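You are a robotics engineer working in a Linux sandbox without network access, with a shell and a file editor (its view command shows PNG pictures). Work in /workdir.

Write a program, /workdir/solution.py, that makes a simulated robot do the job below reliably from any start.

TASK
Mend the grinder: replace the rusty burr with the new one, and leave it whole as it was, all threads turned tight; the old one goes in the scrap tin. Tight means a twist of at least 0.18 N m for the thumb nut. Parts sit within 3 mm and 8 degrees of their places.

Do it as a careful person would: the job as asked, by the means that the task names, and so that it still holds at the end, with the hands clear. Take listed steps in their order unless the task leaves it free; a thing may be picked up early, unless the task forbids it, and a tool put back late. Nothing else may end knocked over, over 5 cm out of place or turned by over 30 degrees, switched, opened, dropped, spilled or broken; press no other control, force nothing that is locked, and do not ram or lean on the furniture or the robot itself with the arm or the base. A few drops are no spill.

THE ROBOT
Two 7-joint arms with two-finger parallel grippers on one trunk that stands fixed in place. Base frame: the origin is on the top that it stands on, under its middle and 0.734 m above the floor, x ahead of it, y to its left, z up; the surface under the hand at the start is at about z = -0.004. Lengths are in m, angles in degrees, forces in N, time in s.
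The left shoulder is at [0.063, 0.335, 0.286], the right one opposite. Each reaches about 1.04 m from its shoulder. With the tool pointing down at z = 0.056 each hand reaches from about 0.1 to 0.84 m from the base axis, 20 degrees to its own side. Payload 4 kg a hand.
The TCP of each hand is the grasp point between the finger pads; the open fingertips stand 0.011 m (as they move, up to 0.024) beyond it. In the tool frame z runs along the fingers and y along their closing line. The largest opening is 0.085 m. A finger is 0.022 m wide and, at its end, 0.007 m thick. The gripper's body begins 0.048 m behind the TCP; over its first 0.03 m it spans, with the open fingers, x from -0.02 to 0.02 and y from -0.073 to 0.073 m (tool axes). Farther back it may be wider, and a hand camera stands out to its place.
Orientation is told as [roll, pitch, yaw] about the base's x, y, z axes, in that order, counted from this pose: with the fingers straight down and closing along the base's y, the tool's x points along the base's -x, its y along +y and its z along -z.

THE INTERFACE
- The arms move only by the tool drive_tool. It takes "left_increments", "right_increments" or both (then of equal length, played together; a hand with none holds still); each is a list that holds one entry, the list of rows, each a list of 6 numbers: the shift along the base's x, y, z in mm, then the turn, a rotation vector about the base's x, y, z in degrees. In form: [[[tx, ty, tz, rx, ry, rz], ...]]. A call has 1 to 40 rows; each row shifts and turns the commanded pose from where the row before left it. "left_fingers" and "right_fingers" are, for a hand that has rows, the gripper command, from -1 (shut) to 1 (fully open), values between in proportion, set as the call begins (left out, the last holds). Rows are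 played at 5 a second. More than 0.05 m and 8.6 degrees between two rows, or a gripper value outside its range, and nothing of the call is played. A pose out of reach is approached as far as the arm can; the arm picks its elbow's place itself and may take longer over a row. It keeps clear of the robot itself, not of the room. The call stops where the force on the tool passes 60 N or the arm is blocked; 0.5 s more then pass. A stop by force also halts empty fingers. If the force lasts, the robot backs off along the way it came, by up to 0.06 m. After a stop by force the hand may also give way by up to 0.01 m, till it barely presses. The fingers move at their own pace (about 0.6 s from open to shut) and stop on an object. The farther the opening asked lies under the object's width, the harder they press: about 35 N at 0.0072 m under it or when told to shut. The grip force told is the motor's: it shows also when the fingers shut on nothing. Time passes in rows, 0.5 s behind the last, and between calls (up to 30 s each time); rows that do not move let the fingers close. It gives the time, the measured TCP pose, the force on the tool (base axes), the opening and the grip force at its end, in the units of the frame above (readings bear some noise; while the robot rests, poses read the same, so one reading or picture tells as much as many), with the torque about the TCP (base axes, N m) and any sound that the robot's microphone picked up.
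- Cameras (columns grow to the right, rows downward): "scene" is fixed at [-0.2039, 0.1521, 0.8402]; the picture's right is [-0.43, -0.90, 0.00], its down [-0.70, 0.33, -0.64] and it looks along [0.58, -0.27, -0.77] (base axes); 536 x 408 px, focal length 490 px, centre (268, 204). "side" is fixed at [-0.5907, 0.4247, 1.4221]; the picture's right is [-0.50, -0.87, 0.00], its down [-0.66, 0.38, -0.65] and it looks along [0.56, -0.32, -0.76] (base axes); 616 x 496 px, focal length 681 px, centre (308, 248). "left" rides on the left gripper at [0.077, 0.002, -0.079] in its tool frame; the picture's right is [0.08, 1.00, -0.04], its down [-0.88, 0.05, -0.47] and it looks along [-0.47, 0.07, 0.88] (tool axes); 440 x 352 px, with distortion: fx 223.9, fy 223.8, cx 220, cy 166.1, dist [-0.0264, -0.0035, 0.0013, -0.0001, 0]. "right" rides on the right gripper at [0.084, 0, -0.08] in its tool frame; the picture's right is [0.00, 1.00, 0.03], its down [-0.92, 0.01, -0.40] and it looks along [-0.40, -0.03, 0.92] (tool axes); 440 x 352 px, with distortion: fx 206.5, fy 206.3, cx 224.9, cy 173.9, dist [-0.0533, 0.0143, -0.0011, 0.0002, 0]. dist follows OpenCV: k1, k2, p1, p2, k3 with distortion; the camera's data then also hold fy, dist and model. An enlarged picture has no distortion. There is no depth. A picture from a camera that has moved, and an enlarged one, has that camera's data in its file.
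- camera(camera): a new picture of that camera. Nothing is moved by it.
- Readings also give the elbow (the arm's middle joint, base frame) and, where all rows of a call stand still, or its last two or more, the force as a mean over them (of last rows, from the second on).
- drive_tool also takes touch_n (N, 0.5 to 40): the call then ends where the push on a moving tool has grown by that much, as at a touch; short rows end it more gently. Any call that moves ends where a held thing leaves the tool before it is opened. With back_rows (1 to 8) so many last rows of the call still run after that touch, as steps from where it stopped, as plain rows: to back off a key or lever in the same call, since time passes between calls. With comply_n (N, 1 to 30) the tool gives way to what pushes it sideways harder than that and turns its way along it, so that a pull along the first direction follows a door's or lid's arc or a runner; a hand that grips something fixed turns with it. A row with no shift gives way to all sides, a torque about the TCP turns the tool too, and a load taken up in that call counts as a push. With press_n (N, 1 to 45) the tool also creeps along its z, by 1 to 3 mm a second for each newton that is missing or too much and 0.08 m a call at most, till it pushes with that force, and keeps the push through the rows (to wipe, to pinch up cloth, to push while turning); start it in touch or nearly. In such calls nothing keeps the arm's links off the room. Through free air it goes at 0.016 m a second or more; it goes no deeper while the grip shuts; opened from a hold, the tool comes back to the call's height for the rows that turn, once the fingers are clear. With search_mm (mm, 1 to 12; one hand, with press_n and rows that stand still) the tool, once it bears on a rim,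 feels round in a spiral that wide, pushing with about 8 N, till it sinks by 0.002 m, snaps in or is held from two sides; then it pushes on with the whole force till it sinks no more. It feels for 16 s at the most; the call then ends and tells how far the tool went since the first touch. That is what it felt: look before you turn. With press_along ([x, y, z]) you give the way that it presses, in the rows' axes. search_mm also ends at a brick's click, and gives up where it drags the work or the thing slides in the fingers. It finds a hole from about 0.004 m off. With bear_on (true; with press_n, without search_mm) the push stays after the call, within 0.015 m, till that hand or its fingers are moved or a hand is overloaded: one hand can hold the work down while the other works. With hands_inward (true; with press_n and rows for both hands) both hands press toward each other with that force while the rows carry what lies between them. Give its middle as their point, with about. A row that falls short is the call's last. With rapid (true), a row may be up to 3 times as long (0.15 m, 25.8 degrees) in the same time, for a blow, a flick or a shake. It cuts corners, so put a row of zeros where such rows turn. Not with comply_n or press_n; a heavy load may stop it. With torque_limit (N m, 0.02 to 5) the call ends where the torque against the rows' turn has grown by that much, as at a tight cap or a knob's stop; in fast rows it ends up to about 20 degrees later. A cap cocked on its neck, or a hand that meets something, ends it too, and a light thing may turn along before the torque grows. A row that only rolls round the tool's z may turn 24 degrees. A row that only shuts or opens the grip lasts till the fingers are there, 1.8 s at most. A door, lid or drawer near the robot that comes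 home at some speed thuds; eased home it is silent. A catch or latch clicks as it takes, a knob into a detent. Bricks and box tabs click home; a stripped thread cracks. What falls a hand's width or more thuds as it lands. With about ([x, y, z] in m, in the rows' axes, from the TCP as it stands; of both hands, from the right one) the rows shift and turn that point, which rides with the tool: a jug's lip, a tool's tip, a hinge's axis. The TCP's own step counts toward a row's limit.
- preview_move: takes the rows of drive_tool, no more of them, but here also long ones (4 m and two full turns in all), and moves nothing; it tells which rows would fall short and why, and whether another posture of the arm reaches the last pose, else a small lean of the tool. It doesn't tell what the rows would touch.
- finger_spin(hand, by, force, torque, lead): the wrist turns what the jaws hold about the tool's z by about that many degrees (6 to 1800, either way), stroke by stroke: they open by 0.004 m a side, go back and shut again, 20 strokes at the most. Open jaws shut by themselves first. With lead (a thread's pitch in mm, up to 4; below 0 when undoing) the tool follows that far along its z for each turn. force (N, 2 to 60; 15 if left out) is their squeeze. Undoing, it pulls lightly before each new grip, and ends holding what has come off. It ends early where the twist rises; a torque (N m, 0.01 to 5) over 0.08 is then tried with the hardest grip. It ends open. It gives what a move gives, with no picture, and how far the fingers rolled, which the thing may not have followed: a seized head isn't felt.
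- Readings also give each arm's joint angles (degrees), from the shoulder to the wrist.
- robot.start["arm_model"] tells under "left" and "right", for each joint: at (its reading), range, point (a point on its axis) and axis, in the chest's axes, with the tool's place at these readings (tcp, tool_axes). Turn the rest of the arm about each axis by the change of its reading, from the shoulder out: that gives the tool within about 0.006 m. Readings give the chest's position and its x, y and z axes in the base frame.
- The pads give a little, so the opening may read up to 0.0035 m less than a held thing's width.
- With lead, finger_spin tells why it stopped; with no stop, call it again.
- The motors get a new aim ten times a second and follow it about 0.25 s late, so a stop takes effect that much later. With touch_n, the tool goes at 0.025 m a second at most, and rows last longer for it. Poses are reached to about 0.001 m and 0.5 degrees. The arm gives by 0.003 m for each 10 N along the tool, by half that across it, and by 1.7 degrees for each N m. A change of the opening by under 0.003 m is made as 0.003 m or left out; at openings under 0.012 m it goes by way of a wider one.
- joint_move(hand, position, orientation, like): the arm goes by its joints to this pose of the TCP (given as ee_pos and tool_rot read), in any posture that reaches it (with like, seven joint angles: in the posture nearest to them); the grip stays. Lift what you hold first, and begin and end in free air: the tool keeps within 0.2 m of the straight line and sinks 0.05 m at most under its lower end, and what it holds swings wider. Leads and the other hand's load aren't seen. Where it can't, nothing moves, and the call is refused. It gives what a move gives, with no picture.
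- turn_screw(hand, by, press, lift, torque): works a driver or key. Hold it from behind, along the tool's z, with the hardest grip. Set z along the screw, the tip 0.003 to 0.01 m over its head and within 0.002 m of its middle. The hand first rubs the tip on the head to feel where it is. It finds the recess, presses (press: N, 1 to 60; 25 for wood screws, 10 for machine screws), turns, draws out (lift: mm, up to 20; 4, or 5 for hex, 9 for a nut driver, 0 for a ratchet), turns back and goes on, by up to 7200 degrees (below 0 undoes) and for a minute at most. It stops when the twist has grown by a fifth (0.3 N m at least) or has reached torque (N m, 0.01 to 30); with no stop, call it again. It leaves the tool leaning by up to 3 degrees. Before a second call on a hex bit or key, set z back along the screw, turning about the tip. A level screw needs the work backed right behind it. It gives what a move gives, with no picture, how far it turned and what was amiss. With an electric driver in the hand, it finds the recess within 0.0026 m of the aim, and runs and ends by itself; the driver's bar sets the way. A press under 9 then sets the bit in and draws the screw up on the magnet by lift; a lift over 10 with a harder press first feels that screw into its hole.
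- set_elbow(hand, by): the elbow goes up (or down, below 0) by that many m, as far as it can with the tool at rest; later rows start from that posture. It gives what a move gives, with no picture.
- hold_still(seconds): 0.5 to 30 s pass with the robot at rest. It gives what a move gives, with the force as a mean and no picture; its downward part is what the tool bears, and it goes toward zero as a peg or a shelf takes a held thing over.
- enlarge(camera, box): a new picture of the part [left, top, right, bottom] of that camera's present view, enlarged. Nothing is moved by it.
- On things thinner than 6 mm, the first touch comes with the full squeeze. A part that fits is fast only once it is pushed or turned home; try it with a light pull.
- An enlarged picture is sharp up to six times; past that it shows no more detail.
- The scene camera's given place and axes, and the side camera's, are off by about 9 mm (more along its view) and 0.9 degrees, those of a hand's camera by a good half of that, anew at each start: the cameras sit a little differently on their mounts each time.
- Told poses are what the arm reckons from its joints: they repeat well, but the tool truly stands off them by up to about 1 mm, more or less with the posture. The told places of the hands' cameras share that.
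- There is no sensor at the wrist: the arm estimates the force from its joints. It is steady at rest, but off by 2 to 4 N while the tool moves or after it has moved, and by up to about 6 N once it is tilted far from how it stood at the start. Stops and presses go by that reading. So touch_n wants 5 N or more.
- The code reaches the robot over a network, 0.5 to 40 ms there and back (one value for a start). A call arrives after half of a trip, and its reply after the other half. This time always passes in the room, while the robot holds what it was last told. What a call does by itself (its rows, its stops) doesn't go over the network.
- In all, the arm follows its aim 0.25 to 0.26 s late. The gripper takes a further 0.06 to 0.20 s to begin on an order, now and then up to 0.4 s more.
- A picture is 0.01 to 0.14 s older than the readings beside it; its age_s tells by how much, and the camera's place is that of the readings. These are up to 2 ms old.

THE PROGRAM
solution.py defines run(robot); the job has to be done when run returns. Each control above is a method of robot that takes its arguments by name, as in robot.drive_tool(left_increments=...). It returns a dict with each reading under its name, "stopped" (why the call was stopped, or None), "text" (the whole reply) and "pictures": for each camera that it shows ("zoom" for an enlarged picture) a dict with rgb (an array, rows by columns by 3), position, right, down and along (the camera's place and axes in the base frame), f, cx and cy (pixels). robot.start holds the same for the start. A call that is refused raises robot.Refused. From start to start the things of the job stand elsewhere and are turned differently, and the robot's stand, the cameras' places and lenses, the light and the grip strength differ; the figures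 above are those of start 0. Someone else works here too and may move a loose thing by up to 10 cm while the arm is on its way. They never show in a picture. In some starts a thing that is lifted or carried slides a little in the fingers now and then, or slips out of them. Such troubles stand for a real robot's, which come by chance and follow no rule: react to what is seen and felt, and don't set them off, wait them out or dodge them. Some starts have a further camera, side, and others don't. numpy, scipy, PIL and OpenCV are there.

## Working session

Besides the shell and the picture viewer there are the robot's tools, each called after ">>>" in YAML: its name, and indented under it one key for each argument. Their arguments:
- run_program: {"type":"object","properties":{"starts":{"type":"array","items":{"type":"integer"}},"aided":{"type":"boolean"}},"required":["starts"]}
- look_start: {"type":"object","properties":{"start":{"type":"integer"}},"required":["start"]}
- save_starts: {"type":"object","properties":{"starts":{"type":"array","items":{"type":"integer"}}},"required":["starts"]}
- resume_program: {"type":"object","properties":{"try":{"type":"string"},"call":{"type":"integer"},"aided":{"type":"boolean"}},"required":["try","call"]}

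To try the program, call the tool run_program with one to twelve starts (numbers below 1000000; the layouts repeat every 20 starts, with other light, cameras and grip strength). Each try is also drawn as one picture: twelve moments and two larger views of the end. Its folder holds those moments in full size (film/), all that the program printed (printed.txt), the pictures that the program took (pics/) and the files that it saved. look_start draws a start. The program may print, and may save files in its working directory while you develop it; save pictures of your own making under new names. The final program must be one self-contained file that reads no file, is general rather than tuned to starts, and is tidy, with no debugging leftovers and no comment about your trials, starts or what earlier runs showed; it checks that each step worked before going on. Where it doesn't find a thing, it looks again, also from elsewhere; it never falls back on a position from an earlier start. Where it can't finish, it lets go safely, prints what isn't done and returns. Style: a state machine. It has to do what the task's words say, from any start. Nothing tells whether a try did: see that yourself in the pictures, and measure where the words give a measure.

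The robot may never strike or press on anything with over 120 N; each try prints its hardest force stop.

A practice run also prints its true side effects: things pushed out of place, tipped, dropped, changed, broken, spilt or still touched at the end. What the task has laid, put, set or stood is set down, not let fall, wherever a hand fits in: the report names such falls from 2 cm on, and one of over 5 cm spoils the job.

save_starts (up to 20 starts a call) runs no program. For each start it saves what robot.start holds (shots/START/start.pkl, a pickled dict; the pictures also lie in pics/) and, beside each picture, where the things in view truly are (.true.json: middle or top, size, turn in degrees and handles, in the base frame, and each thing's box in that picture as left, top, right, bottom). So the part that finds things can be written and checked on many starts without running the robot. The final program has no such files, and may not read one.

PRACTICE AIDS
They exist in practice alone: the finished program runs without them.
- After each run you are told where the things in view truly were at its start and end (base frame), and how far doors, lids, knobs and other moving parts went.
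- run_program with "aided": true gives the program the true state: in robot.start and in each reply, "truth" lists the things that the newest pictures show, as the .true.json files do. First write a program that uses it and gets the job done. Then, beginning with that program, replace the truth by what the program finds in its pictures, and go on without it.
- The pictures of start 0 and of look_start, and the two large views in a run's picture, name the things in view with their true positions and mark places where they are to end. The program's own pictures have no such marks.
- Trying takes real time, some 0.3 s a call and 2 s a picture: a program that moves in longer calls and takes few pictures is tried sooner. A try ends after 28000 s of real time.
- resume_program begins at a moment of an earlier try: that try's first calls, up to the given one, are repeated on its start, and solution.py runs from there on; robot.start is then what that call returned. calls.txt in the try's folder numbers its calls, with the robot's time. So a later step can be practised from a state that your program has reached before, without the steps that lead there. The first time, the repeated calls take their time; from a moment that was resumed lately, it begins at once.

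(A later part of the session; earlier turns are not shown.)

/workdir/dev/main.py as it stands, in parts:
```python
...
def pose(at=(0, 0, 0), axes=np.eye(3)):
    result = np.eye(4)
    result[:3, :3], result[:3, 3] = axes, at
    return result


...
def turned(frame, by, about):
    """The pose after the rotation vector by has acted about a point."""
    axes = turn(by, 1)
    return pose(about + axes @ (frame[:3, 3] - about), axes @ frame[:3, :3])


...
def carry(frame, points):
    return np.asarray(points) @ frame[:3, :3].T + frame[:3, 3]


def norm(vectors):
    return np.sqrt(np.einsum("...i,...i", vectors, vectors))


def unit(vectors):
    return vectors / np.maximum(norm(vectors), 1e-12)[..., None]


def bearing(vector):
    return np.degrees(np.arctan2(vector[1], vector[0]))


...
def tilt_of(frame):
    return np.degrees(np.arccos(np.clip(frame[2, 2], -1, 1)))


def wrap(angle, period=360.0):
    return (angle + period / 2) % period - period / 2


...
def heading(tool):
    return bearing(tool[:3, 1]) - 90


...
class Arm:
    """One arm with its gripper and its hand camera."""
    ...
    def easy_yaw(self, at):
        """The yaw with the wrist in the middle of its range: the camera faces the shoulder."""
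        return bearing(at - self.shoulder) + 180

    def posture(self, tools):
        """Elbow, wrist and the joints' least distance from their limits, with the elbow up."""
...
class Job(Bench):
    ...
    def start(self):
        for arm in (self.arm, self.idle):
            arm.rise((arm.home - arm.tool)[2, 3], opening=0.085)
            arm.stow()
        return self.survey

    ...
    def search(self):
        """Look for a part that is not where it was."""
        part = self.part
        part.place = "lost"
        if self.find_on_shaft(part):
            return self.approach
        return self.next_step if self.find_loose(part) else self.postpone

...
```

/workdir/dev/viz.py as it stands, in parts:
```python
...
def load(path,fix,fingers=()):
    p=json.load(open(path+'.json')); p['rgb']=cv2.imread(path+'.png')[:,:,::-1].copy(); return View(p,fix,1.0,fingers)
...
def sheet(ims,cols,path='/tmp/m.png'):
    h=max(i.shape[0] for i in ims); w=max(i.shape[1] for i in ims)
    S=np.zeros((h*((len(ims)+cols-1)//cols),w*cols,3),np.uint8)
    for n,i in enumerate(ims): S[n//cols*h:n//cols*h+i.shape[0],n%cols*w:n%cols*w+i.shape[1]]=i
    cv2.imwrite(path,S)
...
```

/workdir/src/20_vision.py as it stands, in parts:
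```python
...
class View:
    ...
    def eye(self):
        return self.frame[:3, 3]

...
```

```bash
cd /workdir/dev; cat > swiv.py <<'E'
from viz import *
import re
st=pickle.load(open('/workdir/shots/0/start.pkl','rb'))
class R: start=st
A={s[0]:Arm(R,s) for s in ('left','right')}
def fk(side,q):
    m=st['arm_model'][side]; T=np.eye(4); P=[]
    for a,p,ax,v in zip(m['at'],m['point'],m['axis'],q):
        P.append(carry(T,p)); T=T@turned(pose(),np.array(ax)*(v-a),np.array(p))
    return np.array(P)+st['chest position']
rows=[]
for f in glob.glob('/workdir/runs/02[1-9]_start*/log.txt'):
    last=None
    for l in open(f):
        m=re.search(r'\. (drive|joint|set_e) (\w) .*?\[([-\d. ]+)\] \[([-\d., ]+)\] F.* q \[([-\d ]+)\]',l)
        if not m: continue
        a=A[m[2]]; p=np.array(m[3].split(),float)/1000; r=eval(m[4]); q=np.array(m[5].split(),float)
        if last is not None and abs(q-last).max()<8: continue
        last=q; T=pose(p,Rotation.from_euler('xyz',r,degrees=True).as_matrix()@np.diag([-1,1,-1]))
        e0,w,ease=a.posture(T[None]); e=fk(a.side,q)[3]; u=unit(w[0]-a.shoulder); up=unit(Z-u*u[2]); d=e-a.shoulder
        fo=unit(w[0]-e0[0])
        rows.append([m[2]=='l',bearing([d@up,d@np.cross(u,up)]),bearing([fo@T[:3,0],fo@T[:3,1]]),np.degrees(np.arccos(fo@T[:3,2])),180-tilt_of(T),np.degrees(np.arcsin(T[:3,2]@np.cross(u,up))),wrap(heading(T)-a.easy_yaw(p)),*q])
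rows=np.array(rows); np.save('/tmp/sw.npy',rows); print(len(rows),st['arm_model']['left']['range'])
for lo,hi in ((0,10),(10,35),(35,90)):
    r=rows[(rows[:,4]>=lo)&(rows[:,4]<hi)]; print('tilt',lo,hi,len(r))
    for a in range(-180,180,45):
        s=r[(r[:,2]>=a)&(r[:,2]<a+45),1]
        if len(s): print('   roll',a,len(s),np.percentile(s,[0,10,50,90,100]).round())
print('flipped wrist',(rows[:,12]<0).mean(),'|j3|>120',(abs(rows[:,9])>120).mean())
E
python swiv.py
```

```text
1977 [[-175.0, 175.0], [-126.0, 126.0], [-175.0, 175.0], [2.0, 145.0], [-175.0, 175.0], [-117.0, 117.0], [-175.0, 175.0]]
tilt 0 10 1397
   roll -180 24 [-60. -22.  -7.  11.  19.]
   roll -135 433 [-64. -54. -15.  21.  50.]
   roll -90 172 [-36.  -7.  61.  64.  66.]
   roll -45 150 [-65. -16.   0.  25.  45.]
   roll 0 151 [-49. -17.   1.  27.  57.]
   roll 45 109 [-27.  -2.  23.  45.  62.]
   roll 90 335 [-22.  14.  55.  67.  75.]
   roll 135 23 [-8.  1.  6. 53. 63.]
tilt 10 35 543
   roll -180 19 [-61. -33. -13.   8.  10.]
   roll -135 98 [-68. -47.  -4.  14.  33.]
   roll -90 104 [-65. -48. -11.  10.  34.]
   roll -45 67 [-50. -31.  -2.  29.  37.]
   roll 0 64 [-22.  -5.   2.  30.  58.]
   roll 45 39 [-28. -16.   3.  48.  70.]
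   roll 90 97 [-26. -17.  22.  67.  98.]
   roll 135 55 [-14.   6.  20.  66.  89.]
tilt 35 90 37
   roll -180 8 [-74. -56. -29. -16. -11.]
   roll -135 3 [-71. -67. -50. -49. -48.]
   roll -45 6 [-15.  -8.   6.  17.  18.]
   roll 45 3 [-25. -25. -25.  16.  26.]
   roll 90 5 [-20. -12.   2.  40.  57.]
   roll 135 12 [-22.   5.  34.  74.  79.]
flipped wrist 0.0035407182599898838 |j3|>120 0.05209914011127972
```

```bash
cd /workdir/dev; cat > near.py <<'E'
"""best fit per call among those near the truth"""
from viz import *
def rows(run,a,b):
    best={}
    for f in sorted(glob.glob('/workdir/runs/%s/fits/*.pkl'%run)):
        n=int(f.split('/')[-1][:-4].split('_')[0])
        if not a<=n<=b: continue
        best.setdefault(n,[]).append(f)
    L={}
    for l in open('/workdir/runs/%s/log.txt'%run):
        if ' fit ' in l: L.setdefault(int(l.split()[0]),[]).append(l)
    import re
    for n in sorted(best):
        sh=[float(re.search(r' (\d\.\d\d) \[',l)[1]) for l in L[n]]; k=int(np.argmax(sh)); l=L[n][k]
        e=np.array(re.search(r'ERR \[(.*?)\]',l)[1].split(),float)
        if norm(e)<35: yield n,best[n][k][:-4]+'.jpg','%d %s %s t%s/%s e%s'%(n,l.split()[3][:5],sh,re.search(r'tilt ([\d]+)',l)[1],l.split('tilt(true)')[1].split()[0],e.round().astype(int))
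if __name__=='__main__':
    ims=[]
    for spec in sys.argv[1:]:
        run,a,b,k=spec.split(':'); R=list(rows(run,int(a),int(b))); R=[R[i] for i in sorted(set(np.linspace(0,len(R)-1,int(k)).round().astype(int)))]
        for n,f,t in R: print(run[-2:],t); ims.append(cv2.resize(cv2.imread(f),None,fx=.75,fy=.75,interpolation=cv2.INTER_AREA))
    sheet(ims,4)
E
python near.py 023_start13:185:745:4 023_start12:212:372:4 023_start14:126:139:4
```

```text
13 189 recog [0.37, 0.36, 0.28] t1/60 e[-14   0  -7]
13 339 recog [0.32, 0.36, 0.33] t106/60 e[  4 -12 -13]
13 498 recog [0.34, 0.42, 0.31] t106/60 e[  2   0 -12]
13 728 recog [0.31, 0.39, 0.29] t108/60 e[  2   1 -12]
12 233 recog [0.39, 0.74, 0.32] t107/107 e[0 0 1]
12 261 recog [0.32, 0.48, 0.33] t106/107 e[ 1 -2  0]
12 298 recog [0.42, 0.7, 0.34] t107/107 e[0 0 1]
12 370 recog [0.28, 0.68, 0.3] t107/107 e[0 0 0]Traceback (most recent call last):
  File "/workdir/dev/near.py", line 20, in <module>
    run,a,b,k=spec.split(':'); R=list(rows(run,int(a),int(b))); R=[R[i] for i in sorted(set(np.linspace(0,len(R)-1,int(k)).round().astype(int)))]
                                                                   ~^^^
IndexError: list index out of range
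```

View /tmp/m.png

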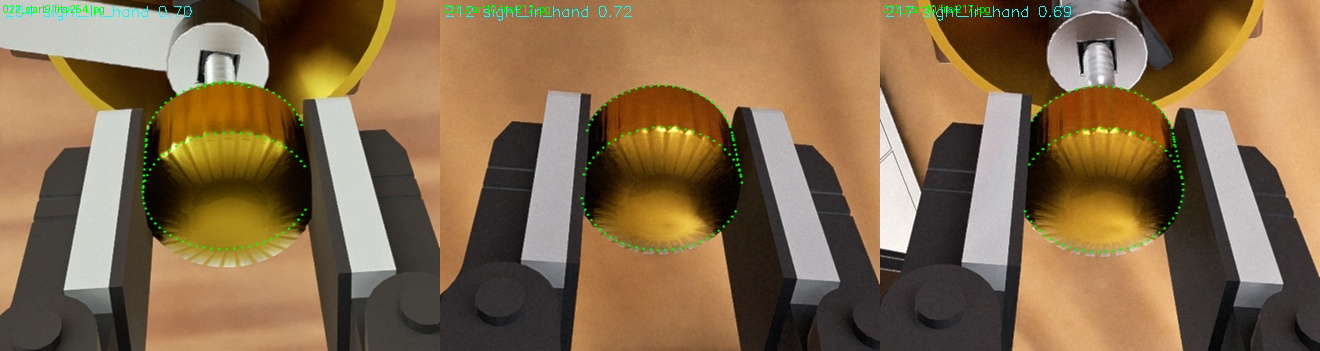

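```bash
cd /workdir && wc -l src/*.py && cat src/00_head.py src/10_shapes.py
```

```text
   90 src/00_head.py
   95 src/10_shapes.py
  252 src/20_vision.py
   86 src/25_find.py
  242 src/30_arm.py
   88 src/40_parts.py
  359 src/50_job.py
  356 src/60_states.py
 1568 total
"""Mend the coffee grinder: swap its rusty burr for the new one.

A state machine (class Job) takes the thumb nut, the crank and the hopper off, lays the
rusty burr in the scrap tin, and builds the grinder up again with the new burr.  Every part
is measured in the hand camera's pictures, by fitting its edges, just before it is gripped,
while it is held, and after it is let go.  Lengths are in m and angles in degrees, unless
said otherwise; a pose is a 4 x 4 matrix.
"""
import contextlib
import itertools
from functools import cached_property

import cv2
import numpy as np
from scipy.optimize import least_squares
from scipy.spatial.transform import Rotation

MM = 0.001
X, Y, Z = np.eye(3)


# ---------------------------------------------------------------- poses

def pose(at=(0, 0, 0), axes=np.eye(3)):
    result = np.eye(4)
    result[:3, :3], result[:3, 3] = axes, at
    return result


def turn(axis, angle):
    return Rotation.from_rotvec(np.asarray(axis, float) * angle, degrees=True).as_matrix()


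def turn_between(a, b):
    """The rotation vector that takes pose a's axes to pose b's."""
    return Rotation.from_matrix(b[:3, :3] @ a[:3, :3].T).as_rotvec(degrees=True)


def upright(at, yaw=0.0):
    return pose(at, turn(Z, yaw))


def shifted(frame, by):
    return pose(frame[:3, 3] + by, frame[:3, :3])


def turned(frame, by, about):
    """The pose after the rotation vector by has acted about a point."""
    axes = turn(by, 1)
    return pose(about + axes @ (frame[:3, 3] - about), axes @ frame[:3, :3])


def inverse(frame):
    return pose(-frame[:3, :3].T @ frame[:3, 3], frame[:3, :3].T)


def carry(frame, points):
    return np.asarray(points) @ frame[:3, :3].T + frame[:3, 3]


def norm(vectors):
    return np.sqrt(np.einsum("...i,...i", vectors, vectors))


def unit(vectors):
    return vectors / np.maximum(norm(vectors), 1e-12)[..., None]


def bearing(vector):
    return np.degrees(np.arctan2(vector[1], vector[0]))


def yaw_of(frame):
    return bearing(frame[:3, 0])


def tilt_of(frame):
    return np.degrees(np.arccos(np.clip(frame[2, 2], -1, 1)))


def wrap(angle, period=360.0):
    return (angle + period / 2) % period - period / 2


def grid(*axes):
    return np.stack(np.meshgrid(*axes, indexing="ij"), -1).reshape(-1, len(axes))


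def span(half, step):
    return np.arange(-round(half / step), round(half / step) + 1) * step
# ---------------------------------------------------------------- shapes (given in mm)

class Lathe:
    """A solid of revolution, from its closed (radius, height) outline.  rings number the corners
    that show as edges, sides the stretches whose silhouettes do."""

    def __init__(self, outline, rings, sides, x=0.0):
        self.outline = np.array(outline, float) * MM
        self.rings, self.sides, self.centre = rings, sides, X * x * MM
        cells = np.round(self.outline / (0.1 * MM)).astype(np.int32) + 8
        mask = cv2.fillPoly(np.zeros(cells.max(0)[::-1] + 8, np.uint8), [cells], 1)
        mask[:, :8] = mask[:, 8:9]
        self.mask = cv2.erode(mask, np.ones((7, 7), np.uint8)) > 0

    def holds(self, points):
        points = points - self.centre
        cells = (np.stack([points[..., 2], norm(points[..., :2])], -1) / (0.1 * MM)).astype(int) + 8
        cells = np.clip(cells, 0, np.array(self.mask.shape) - 1)
        return self.mask[cells[..., 0], cells[..., 1]]

    def distance(self, points):
        """From the cylinder round it."""
        points = points - self.centre
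        (_, low), (radius, high) = self.outline.min(0), self.outline.max(0)
        return box_distance(np.stack([norm(points[..., :2]), points[..., 2]], -1), [-radius, low], [radius, high])

    def corners(self):
        return np.vstack([self.centre + np.outer(self.outline[:, 0], turn(Z, yaw)[:, 0])
                          + np.outer(self.outline[:, 1], Z) for yaw in range(0, 360, 30)])

    def edges(self, eye, step):
        for radius, height in self.outline[self.rings]:
            angle = np.linspace(0, 2 * np.pi, max(16, int(2 * np.pi * radius / step)), endpoint=False)
            out = np.c_[np.cos(angle), np.sin(angle), 0 * angle]
            yield self.centre + radius * out + height * Z, np.cross(Z, out)
        eye = eye - self.centre
        for side in self.sides:
            (r0, z0), (r1, z1) = self.outline[side:side + 2]
            cosine = (r0 + (r1 - r0) * (eye[2] - z0) / (z1 - z0)) / max(norm(eye[:2]), 1e-9)
            for sign in (-1, 1) if abs(cosine) < 0.95 else ():
                out = turn(Z, bearing(eye) + sign * np.degrees(np.arccos(cosine)))[:, 0]
                yield line(self.centre + r0 * out + z0 * Z, self.centre + r1 * out + z1 * Z, step)


class Bar:
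    """A box from corner low to corner high, leant about x and turned about z."""

    def __init__(self, low, high, yaw=0.0, lean=0.0):
        self.low, self.high, self.axes = np.array(low) * MM, np.array(high) * MM, turn(Z, yaw) @ turn(X, lean)

    def holds(self, points):
        points = points @ self.axes
        return np.all((points > self.low + 0.3 * MM) & (points < self.high - 0.3 * MM), -1)

    def distance(self, points):
        return box_distance(points @ self.axes, self.low, self.high)

    def corners(self):
        return grid(*zip(self.low, self.high)) @ self.axes.T

    def edges(self, eye, step):
        for y, z in itertools.product(*zip(self.low[1:], self.high[1:])):
            yield line(self.axes @ [self.low[0], y, z], self.axes @ [self.high[0], y, z], step)


def box_distance(points, low, high):
    beyond = np.maximum(low - points, points - high)
    return norm(np.maximum(beyond, 0)) + np.minimum(beyond.max(-1), 0)


def line(a, b, step):
    count = max(2, int(norm(b - a) / step))
    return a + np.outer((np.arange(count) + 0.5) / count, b - a), np.tile(unit(b - a), (count, 1))


NUT = [Lathe([(3, 0), (8.6, 0), (8.6, 3), (12.5, 4.2), (12.5, 15), (11.4, 16), (5, 18.5), (0, 18.5), (0, 14), (3, 14)],
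             [0, 1, 3, 4], [1, 3, 5])]
CRANK = [Lathe([(0, 0), (10.1, 0), (10.1, 11), (0, 11)], [1, 2], [1]),
         Lathe([(0, 3.5), (5.3, 3.5), (6.2, 9), (11, 13.5), (11, 25.5), (9.3, 28), (4.5, 31), (0, 31)],
               [3, 4], [2, 3, 5], x=80),
         Bar((8, -6.85, 0), (85, 6.85, 3.5)), *(Bar((-3.5, -3.5, 11), (3.5, 3.5, 11), yaw) for yaw in (0, 90))]
HOPPER = [Lathe([(21.2, 0), (24.8, 0), (24.8, 24), (43.35, 56), (40.3, 56), (21.2, 24)], [0, 1, 3, 4], [1, 2]),
          Lathe([(5.2, 42), (9.6, 42), (9.6, 80), (5.2, 80)], [2, 3], [1]),
          *(Bar((10, -2.6, 47), (34, 2.6, 51), yaw) for yaw in (90, 210, 330))]
BURR = [Lathe([(5.2, 0), (17.3, 0), (17.3, 8), (10.8, 20.3), (8.6, 21), (8.6, 37.7), (8, 38.5), (5.2, 38.5)],
              [0, 1, 2, 3, 5, 7], [2, 4])]
BASE = [Lathe([(25.5, 85), (29.7, 85), (29.7, 92.5), (25.5, 92.5)], [1, 2, 3], []),
        Lathe([(0, 85), (4.6, 85), (4.6, 165), (3, 165), (3, 177), (3, 187), (2, 188.3), (0, 188.3)], [6], [1, 4])]
CASE = [Bar((-65, -65, 0), (65, 65, 10)), Bar((-58, -58, 10), (58, 58, 85))]
TIN = [Bar((-58, -44, 0), (58, 44, 27))]
LEAFLET = [Bar((-210, 0, 0), (210, 4, 305), lean=-29.8), Bar((-210, 0, 0), (210, 193, 4)),
           Bar((-190, 60, 0), (190, 193, 110)), Bar((-190, 110, 110), (190, 170, 200))]
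STAND = [Lathe([(0, 0), (57, 0), (57, 30), (0, 30)], [], []), Bar((-100, -40, 20), (70, 40, 115)),
         Bar((-40, -65, 100), (40, 25, 900), yaw=90, lean=-14),
         *(Bar((10, y - 50, 0), (110, y + 50, 200)) for y in (-330, 330))]
```

```bash
cd /workdir && cat src/20_vision.py src/25_find.py
```

```text
# ---------------------------------------------------------------- vision

# The share of a part's edges that shows that it is there: where it is expected, and anywhere else.
LIKELY, SURE = 0.43, 0.55


class Body:
    """A shape at a pose and a scale."""

    def __init__(self, shape, frame, scale=1.0):
        self.shape, self.frame, self.scale = shape, frame, scale

    def local(self, points):
        return carry(inverse(self.frame), points) / self.scale

    def holds(self, points):
        points = self.local(points)
        return np.any([solid.holds(points) for solid in self.shape], 0)

    def distance(self, points):
        points = self.local(points)
        return np.min([solid.distance(points) for solid in self.shape], 0) * self.scale

    def corners(self):
        return carry(self.frame, np.vstack([solid.corners() for solid in self.shape]) * self.scale)

    @property
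    def at(self):
        return self.frame[:3, 3]

    @property
    def middle(self):
        corners = self.corners()
        return (corners.min(0) + corners.max(0)) / 2

    @property
    def radius(self):
        return norm(self.corners() - self.middle).max()

    @property
    def bottom(self):
        return self.corners()[:, 2].min()

    @property
    def top(self):
        return self.corners()[:, 2].max()

    def moved(self, frame):
        return Body(self.shape, frame, self.scale)

    def resting(self, axes):
        """The pose with these axes in which the body rests on the origin."""
        body = self.moved(pose(axes=axes))
        return pose(-np.r_[body.middle[:2], body.bottom], axes)

    def edges(self, eye, others=(), step=1.2 * MM):
        """The points and directions of the edges that an eye sees past the other bodies."""
        found = [edge for solid in self.shape for edge in solid.edges(self.local(eye), step)]
        points = carry(self.frame, np.vstack([edge[0] for edge in found]) * self.scale)
        along = np.vstack([edge[1] for edge in found]) @ self.frame[:3, :3].T
        for body in (self, *others):
            rays = points[:, None] + unit(eye - points)[:, None] * np.geomspace(0.6 * MM, 0.1, 50)[:, None]
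            seen = ~body.holds(rays).any(1)
            points, along = points[seen], along[seen]
        return points, along


class View:
    """An undistorted picture.  It shares with its camera fix, the mount's correction (a shift,
    then a turn in rad), and white, the colour cast."""

    def __init__(self, picture, fix, white=1.0, fingers=()):
        self.rgb, self.f = picture["rgb"], picture["f"]
        self.fix, self.white, self.fingers = fix, white, list(fingers)
        self.centre = np.array([picture["cx"], picture["cy"]]) - 0.5
        self.size = np.array(self.rgb.shape[1::-1])
        self.told = pose(picture["position"], np.array([picture[k] for k in ("right", "down", "along")]).T)

    @property
    def frame(self):
        return self.told @ pose(self.fix[:3], Rotation.from_rotvec(-self.fix[3:]).as_matrix())

    @property
    def eye(self):
        return self.frame[:3, 3]

    def project(self, points):
        points = carry(inverse(self.frame), points)
        return points[..., :2] / np.maximum(points[..., 2:], 1e-3) * self.f + self.centre

    def onto(self, pixels, height):
        """Where the pixels' rays meet a level plane."""
        flat = (np.asarray(pixels, float) - self.centre) / self.f
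        rays = np.concatenate([flat, np.ones_like(flat[..., :1])], -1) @ self.frame[:3, :3].T
        return self.eye + rays * (height - self.eye[2]) / np.minimum(rays[..., 2:], -1e-3)

    def shows(self, pixels, border=2):
        return np.all((pixels >= border) & (pixels < self.size - 1 - border), -1)

    def normals(self, points, along):
        return unit(self.project(points + 1e-4 * along) - self.project(points))[:, ::-1] * [1, -1]

    def sample(self, image, points):
        """The image's values where the points are seen, and which of them are in the picture."""
        pixels = self.project(points)
        u, v = np.moveaxis(np.clip(np.round(pixels), 0, self.size - 1).astype(int), -1, 0)
        return image[v, u], self.shows(pixels)

    def covered(self, bodies):
        """The mask of the pixels that these bodies take up."""
        mask = np.zeros(self.rgb.shape[:2], np.uint8)
        for body in bodies:
            for solid in body.shape:
                corners = carry(body.frame, solid.corners() * body.scale)
                pixels = np.clip(self.project(corners), -20000, 20000).astype(np.int32)
                if np.all((corners - self.eye) @ self.frame[:3, 2] > 0.01):
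                    cv2.fillConvexPoly(mask, cv2.convexHull(pixels), 1)
        return mask

    @cached_property
    def smooth(self):
        return cv2.GaussianBlur(np.sqrt((self.rgb.astype(np.float32) + 10) * 245), (0, 0), 0.9)

    @cached_property
    def slopes(self):
        dx, dy = (cv2.Sobel(self.smooth, cv2.CV_32F, *order) for order in ((1, 0), (0, 1)))
        channel = np.hypot(dx, dy).argmax(2)[..., None]
        return [np.take_along_axis(slope, channel, 2)[..., 0] for slope in (dx, dy)]

    @cached_property
    def grain(self):
        """The slope, in grey levels a pixel, that grain and wood figure reach."""
        return max(1.2, 2.5 * np.percentile(np.hypot(*self.slopes), 35) / 8)

    @cached_property
    def edge_distance(self):
        """For each of eight directions, the pixels' distance from the nearest such edge."""
        dx, dy = self.slopes
        edge = cv2.Canny(dx.astype(np.int16), dy.astype(np.int16), 8 * self.grain, 16 * self.grain,
                         L2gradient=True) > 0
        angle = np.degrees(np.arctan2(dy, dx))
        return np.array([cv2.distanceTransform((~edge | (abs(wrap(angle - 22.5 * k, 180)) > 22)).astype(np.uint8),
                                               cv2.DIST_L2, 3) for k in range(8)])

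    def match(self, body, shifts, slack, others=(), step=2.5 * MM):
        """How well the body's edges lie on the picture's, from 0 to 1, for each shift."""
        points, along = body.edges(self.eye, [*others, *self.fingers], step)
        if len(points) < 8:
            return np.zeros(len(shifts))
        normals = self.normals(points, along)
        kind = np.round(bearing(normals.T) / 22.5).astype(int) % 8
        slack = max(1.8, slack * self.f / norm(body.frame[:3, 3] - self.eye))
        scores = []
        for some in np.array_split(shifts, len(shifts) // 4000 + 1):
            pixels = self.project(points + some[:, None])
            u, v = np.clip(np.round(pixels), 0, self.size - 1).astype(int).transpose(2, 0, 1)
            near = np.maximum(0, 1 - self.edge_distance[kind, v, u] / slack)
            scores.append((near * self.shows(pixels)).mean(1))
        return np.concatenate(scores)

    def edge_offsets(self, pixels, normals, reach):
        """The distance along each normal to the best edge, and whether there is one."""
        steps = span(reach + 1, 0.5)
        u, v = (pixels[:, None] + steps[:, None] * normals[:, None]).astype(np.float32).transpose(2, 0, 1)
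        dx, dy = (cv2.remap(slope, u, v, cv2.INTER_CUBIC) / 8 for slope in self.slopes)
        across = abs(dx * normals[:, :1] + dy * normals[:, 1:])
        before, here, after = across[:, :-2], across[:, 1:-1], across[:, 2:]
        peak = (here >= before) & (here > after) & (here > self.grain) & (here > 0.8 * np.hypot(dx, dy)[:, 1:-1])
        worth = peak * np.sqrt(here) * np.exp(-(steps[1:-1] / reach) ** 2)
        best = np.arange(len(pixels)), worth.argmax(1)
        fine = 0.25 * (after - before)[best] / np.maximum((2 * here - before - after)[best], 1e-6)
        return steps[1:-1][best[1]] + fine, peak[best] & self.shows(pixels)

    def slide(self, body, half, others=(), ways=(X, Y), rounds=6):
        """Shift the body along these ways to where its edges match best; give how well they do."""
        step = max(half / 7, 0.5 * MM)
        for _ in range(rounds):
            shifts = grid(*[span(half, step)] * len(ways)) @ np.array(ways)
            scores = self.match(body, shifts, max(1.5 * step, MM), others)
            body.frame = shifted(body.frame, shifts[scores.argmax()])
            if step < 0.7 * MM:
                break
            half, step = 2 * step, max(step / 2.5, 0.5 * MM)
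        return scores.max()

    def best_of(self, bodies, half, others=(), ways=(X, Y)):
        """The one of the bodies that slides to the best match."""
        if len(bodies) > 15 and half > 0.01:
            bodies, half = sorted(bodies, key=lambda body: -self.slide(body, half, (), ways, 1))[:6], half / 3
        return max(bodies, key=lambda body: self.slide(body, half, others, ways))

    def fit(self, body, shifts, turns=(), others=()):
        """Fit the body closely to the picture's edges; give the share of its edges that are there.

        It may move along the vectors shifts and turn about the vectors turns, by about their lengths.
        """
        freedom = np.array([[*v, 0, 0, 0] for v in shifts] + [[0, 0, 0, *np.radians(v)] for v in turns]).T
        total, share = np.zeros(freedom.shape[1]), 0.0
        blur = max(1.2, 0.35 * MM * self.f / norm(body.middle - self.eye))
        for reach in blur * np.array([4.5, 3, 3, 2, 1.6, 1.6]):
            points, along = body.edges(self.eye, [*others, *self.fingers])
            if len(points) < 12:
                return 0.0
            normals, pixels = self.normals(points, along), self.project(points)
            gaps, found = self.edge_offsets(pixels, normals, reach)
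            seen, middle = carry(inverse(self.frame), points), points.mean(0)
            pull = np.c_[normals, -(normals * seen[:, :2]).sum(1) / seen[:, 2]] * self.f / seen[:, 2:]
            pull = pull @ self.frame[:3, :3].T
            rows, gaps = np.c_[pull, np.cross(points - middle, pull)][found] @ freedom, gaps[found]
            step = np.zeros_like(total)
            for _ in range(5):
                weighted = rows.T / (1 + ((gaps - rows @ step) / (0.35 * reach)) ** 2) / blur ** 2
                step = np.linalg.solve(weighted @ rows + np.eye(len(step)), weighted @ gaps - total)
            total += step
            change = freedom @ step
            body.frame = shifted(turned(body.frame, np.degrees(change[3:]), middle), change[:3])
            share = (abs(gaps - rows @ step) < blur).sum() / max(self.shows(pixels).sum(), 0.7 * len(points))
        return share


def calibrate(views, body, point, sized):
    """Correct a hand camera's mount so that all its views agree on where the body is.

    point is the best seen point of the body, in its own frame.  With sized, the body's scale
    and height are known.  Gives the views' remaining disagreement.
    """
    fix = views[0].fix
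    guess = np.r_[carry(body.frame, point * body.scale), body.scale, np.zeros(6)]
    doubt = np.r_[0.1, 0.1, (0.5 * MM, 0.001) if sized else (0.02, 0.05), [6 * MM] * 3, [0.01] * 3]

    def misses(x):
        fix[:] = x[4:]
        seen = np.array([sight for _, sight in sights])
        gaps = seen - np.array([carry(inverse(view.frame), x[:3]) for view, _ in sights]) / x[3]
        depths = unit(seen) * (unit(seen) * gaps).sum(1, keepdims=True)
        return gaps - depths * (1 - body.radius / norm(seen))[:, None]

    for half in (0.025, 0.007, 0.001):
        sights = []
        for view in views:
            seen = body.moved(body.frame)
            view.slide(seen, half, ways=(*view.frame[:3, :2].T, unit(body.middle - view.eye)))
            if view.fit(seen, np.eye(3) * 0.01, np.eye(3) * (half > 0.01)) > LIKELY:
                sights.append((view, carry(inverse(view.frame) @ seen.frame, point * body.scale) / body.scale))
        if len(sights) < max(3, len(views) - 1):
            return np.inf
        best = least_squares(lambda x: np.r_[misses(x).ravel() / (0.12 * MM), (x - guess) / doubt], guess,
                             x_scale=MM, loss="soft_l1", f_scale=2).x
        worst = norm(misses(best)).max()
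        body.scale = best[3]
        body.frame = shifted(body.frame, best[:3] - carry(body.frame, point * body.scale))
    return worst
def white_of(views):
    """The colour that white has in one camera's pictures."""
    pixels = np.vstack([view.rgb[::3, ::3].reshape(-1, 3) for view in views]).astype(float)
    white = pixels[pixels.min(1) >= np.percentile(pixels.min(1), 96)].mean(0)
    return white / white.max()


def hsv(view):
    colours = cv2.blur((view.rgb / view.white / 255).astype(np.float32), (3, 3))
    return cv2.split(cv2.cvtColor(colours, cv2.COLOR_RGB2HSV))


def redness(view):
    hue, saturation, value = hsv(view)
    red = (abs(wrap(hue + 4)) < 14) & (saturation > 0.55) & (value > 0.15)
    return cv2.morphologyEx(red.astype(np.uint8), cv2.MORPH_CLOSE, np.ones((5, 5)))


def outlines(mask):
    return cv2.findContours(mask.astype(np.uint8), cv2.RETR_EXTERNAL, cv2.CHAIN_APPROX_NONE)[0]


def find_leaflet(views, table):
    """The leaflet: its panel looks white from everywhere, and the space just round it does not."""
    masks = []
    for view in views:
        _, saturation, value = hsv(view)
        paper = ((saturation < 0.2) & (value > 0.4)).astype(np.uint8)
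        paper = cv2.morphologyEx(paper, cv2.MORPH_CLOSE, np.ones((7, 7)))
        masks.append(cv2.drawContours(paper, outlines(paper), -1, 1, cv2.FILLED))
    cell, reach = 6 * MM, 1.2
    ticks = span(reach, cell)

    def whiteness(height):
        votes = [view.sample(mask, grid(ticks, ticks, [table + height])) for view, mask in zip(views, masks)]
        yes, seen = sum(white * shown for white, shown in votes), sum(shown * 1 for _, shown in votes)
        layer = np.clip((yes - 2.0 * (seen - yes)) / np.maximum(seen, 2), -1, 1).reshape(len(ticks), -1)
        return cv2.GaussianBlur(layer, (0, 0), 1.3)

    inner, ends = np.linspace(-0.195, 0.195, 7), np.array([-0.228, 0.228])
    probes = [(height, across, 0.572 * height, weight) for height in (0.015, 0.09, 0.17, 0.25)
              for across, weight in ((inner, 1 / 56), (ends, -1 / 32))]
    probes += [(0.015, inner, -0.02, -1 / 56), (0.28, inner, 0.16, -1 / 56)]
    layers = {height: whiteness(height) for height in {probe[0] for probe in probes}}

    def best(places):
        score, (x, y, yaw) = np.zeros(len(places)), places.T
        cos, sin = np.cos(np.radians(yaw)), np.sin(np.radians(yaw))
        for height, across, back, weight in probes:
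            for side in across:
                i, j = (np.clip(np.round((v + reach) / cell), 0, len(ticks) - 1).astype(int)
                        for v in (x + side * cos - back * sin, y + side * sin + back * cos))
                score += weight * layers[height][i, j]
        return places[score.argmax()], score.max()

    place, _ = best(grid(0.3 + span(0.6, 0.015), span(0.7, 0.015), np.arange(0, 360, 5)))
    place, score = best(place + grid(span(0.015, 0.003), span(0.015, 0.003), span(5, 1)))
    return Body(LEAFLET, upright([*place[:2], table], place[2])) if score > 0.48 else None


def find_tin(views, table):
    """The red patch that is most like a tin in size and outline."""
    found = []
    for view in views:
        for outline in outlines(redness(view)):
            rim = view.onto(outline[:, 0], table + 0.02)[:, :2].astype(np.float32)
            middle, (a, b), yaw = cv2.minAreaRect(rim)
            if 0.085 < max(a, b) < 0.16 and 0.06 < min(a, b) < 0.125:
                slant = norm(view.eye[:2] - middle) / (view.eye[2] - table)
                merit = cv2.contourArea(rim) / (a * b) - 0.15 * slant - 0.2 * (not view.shows(outline[:, 0]).all())
                found.append((merit, Body(TIN, upright([*middle, table], yaw + 90 * (b > a)))))
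    merit, tin = max(found, key=lambda entry: entry[0], default=(0, None))
    return tin if merit > 0.4 else None


def busy_spots(view, height, radius, known, count=6):
    """Places at that height where the picture is rich in edges that no known body explains."""
    size = radius * view.f / (view.eye[2] - height)
    free = cv2.dilate(view.covered([*known, *view.fingers]), np.ones((9, 9))) == 0
    strength = np.clip(np.hypot(*view.slopes) / (8 * view.grain) - 1, 0, 3) * free
    busy = cv2.GaussianBlur(strength, (0, 0), 0.6 * size)
    busy -= cv2.blur(busy, (int(5 * size),) * 2)
    v, u = np.nonzero((busy == cv2.dilate(busy, np.ones((int(size) | 1,) * 2))) & (busy > 0.05))
    order = np.argsort(-busy[v, u])
    spots = view.onto(np.c_[u, v][order], height)
    return spots[norm(spots[:, :2] - [0.3, 0]) < 0.7][:count]
```

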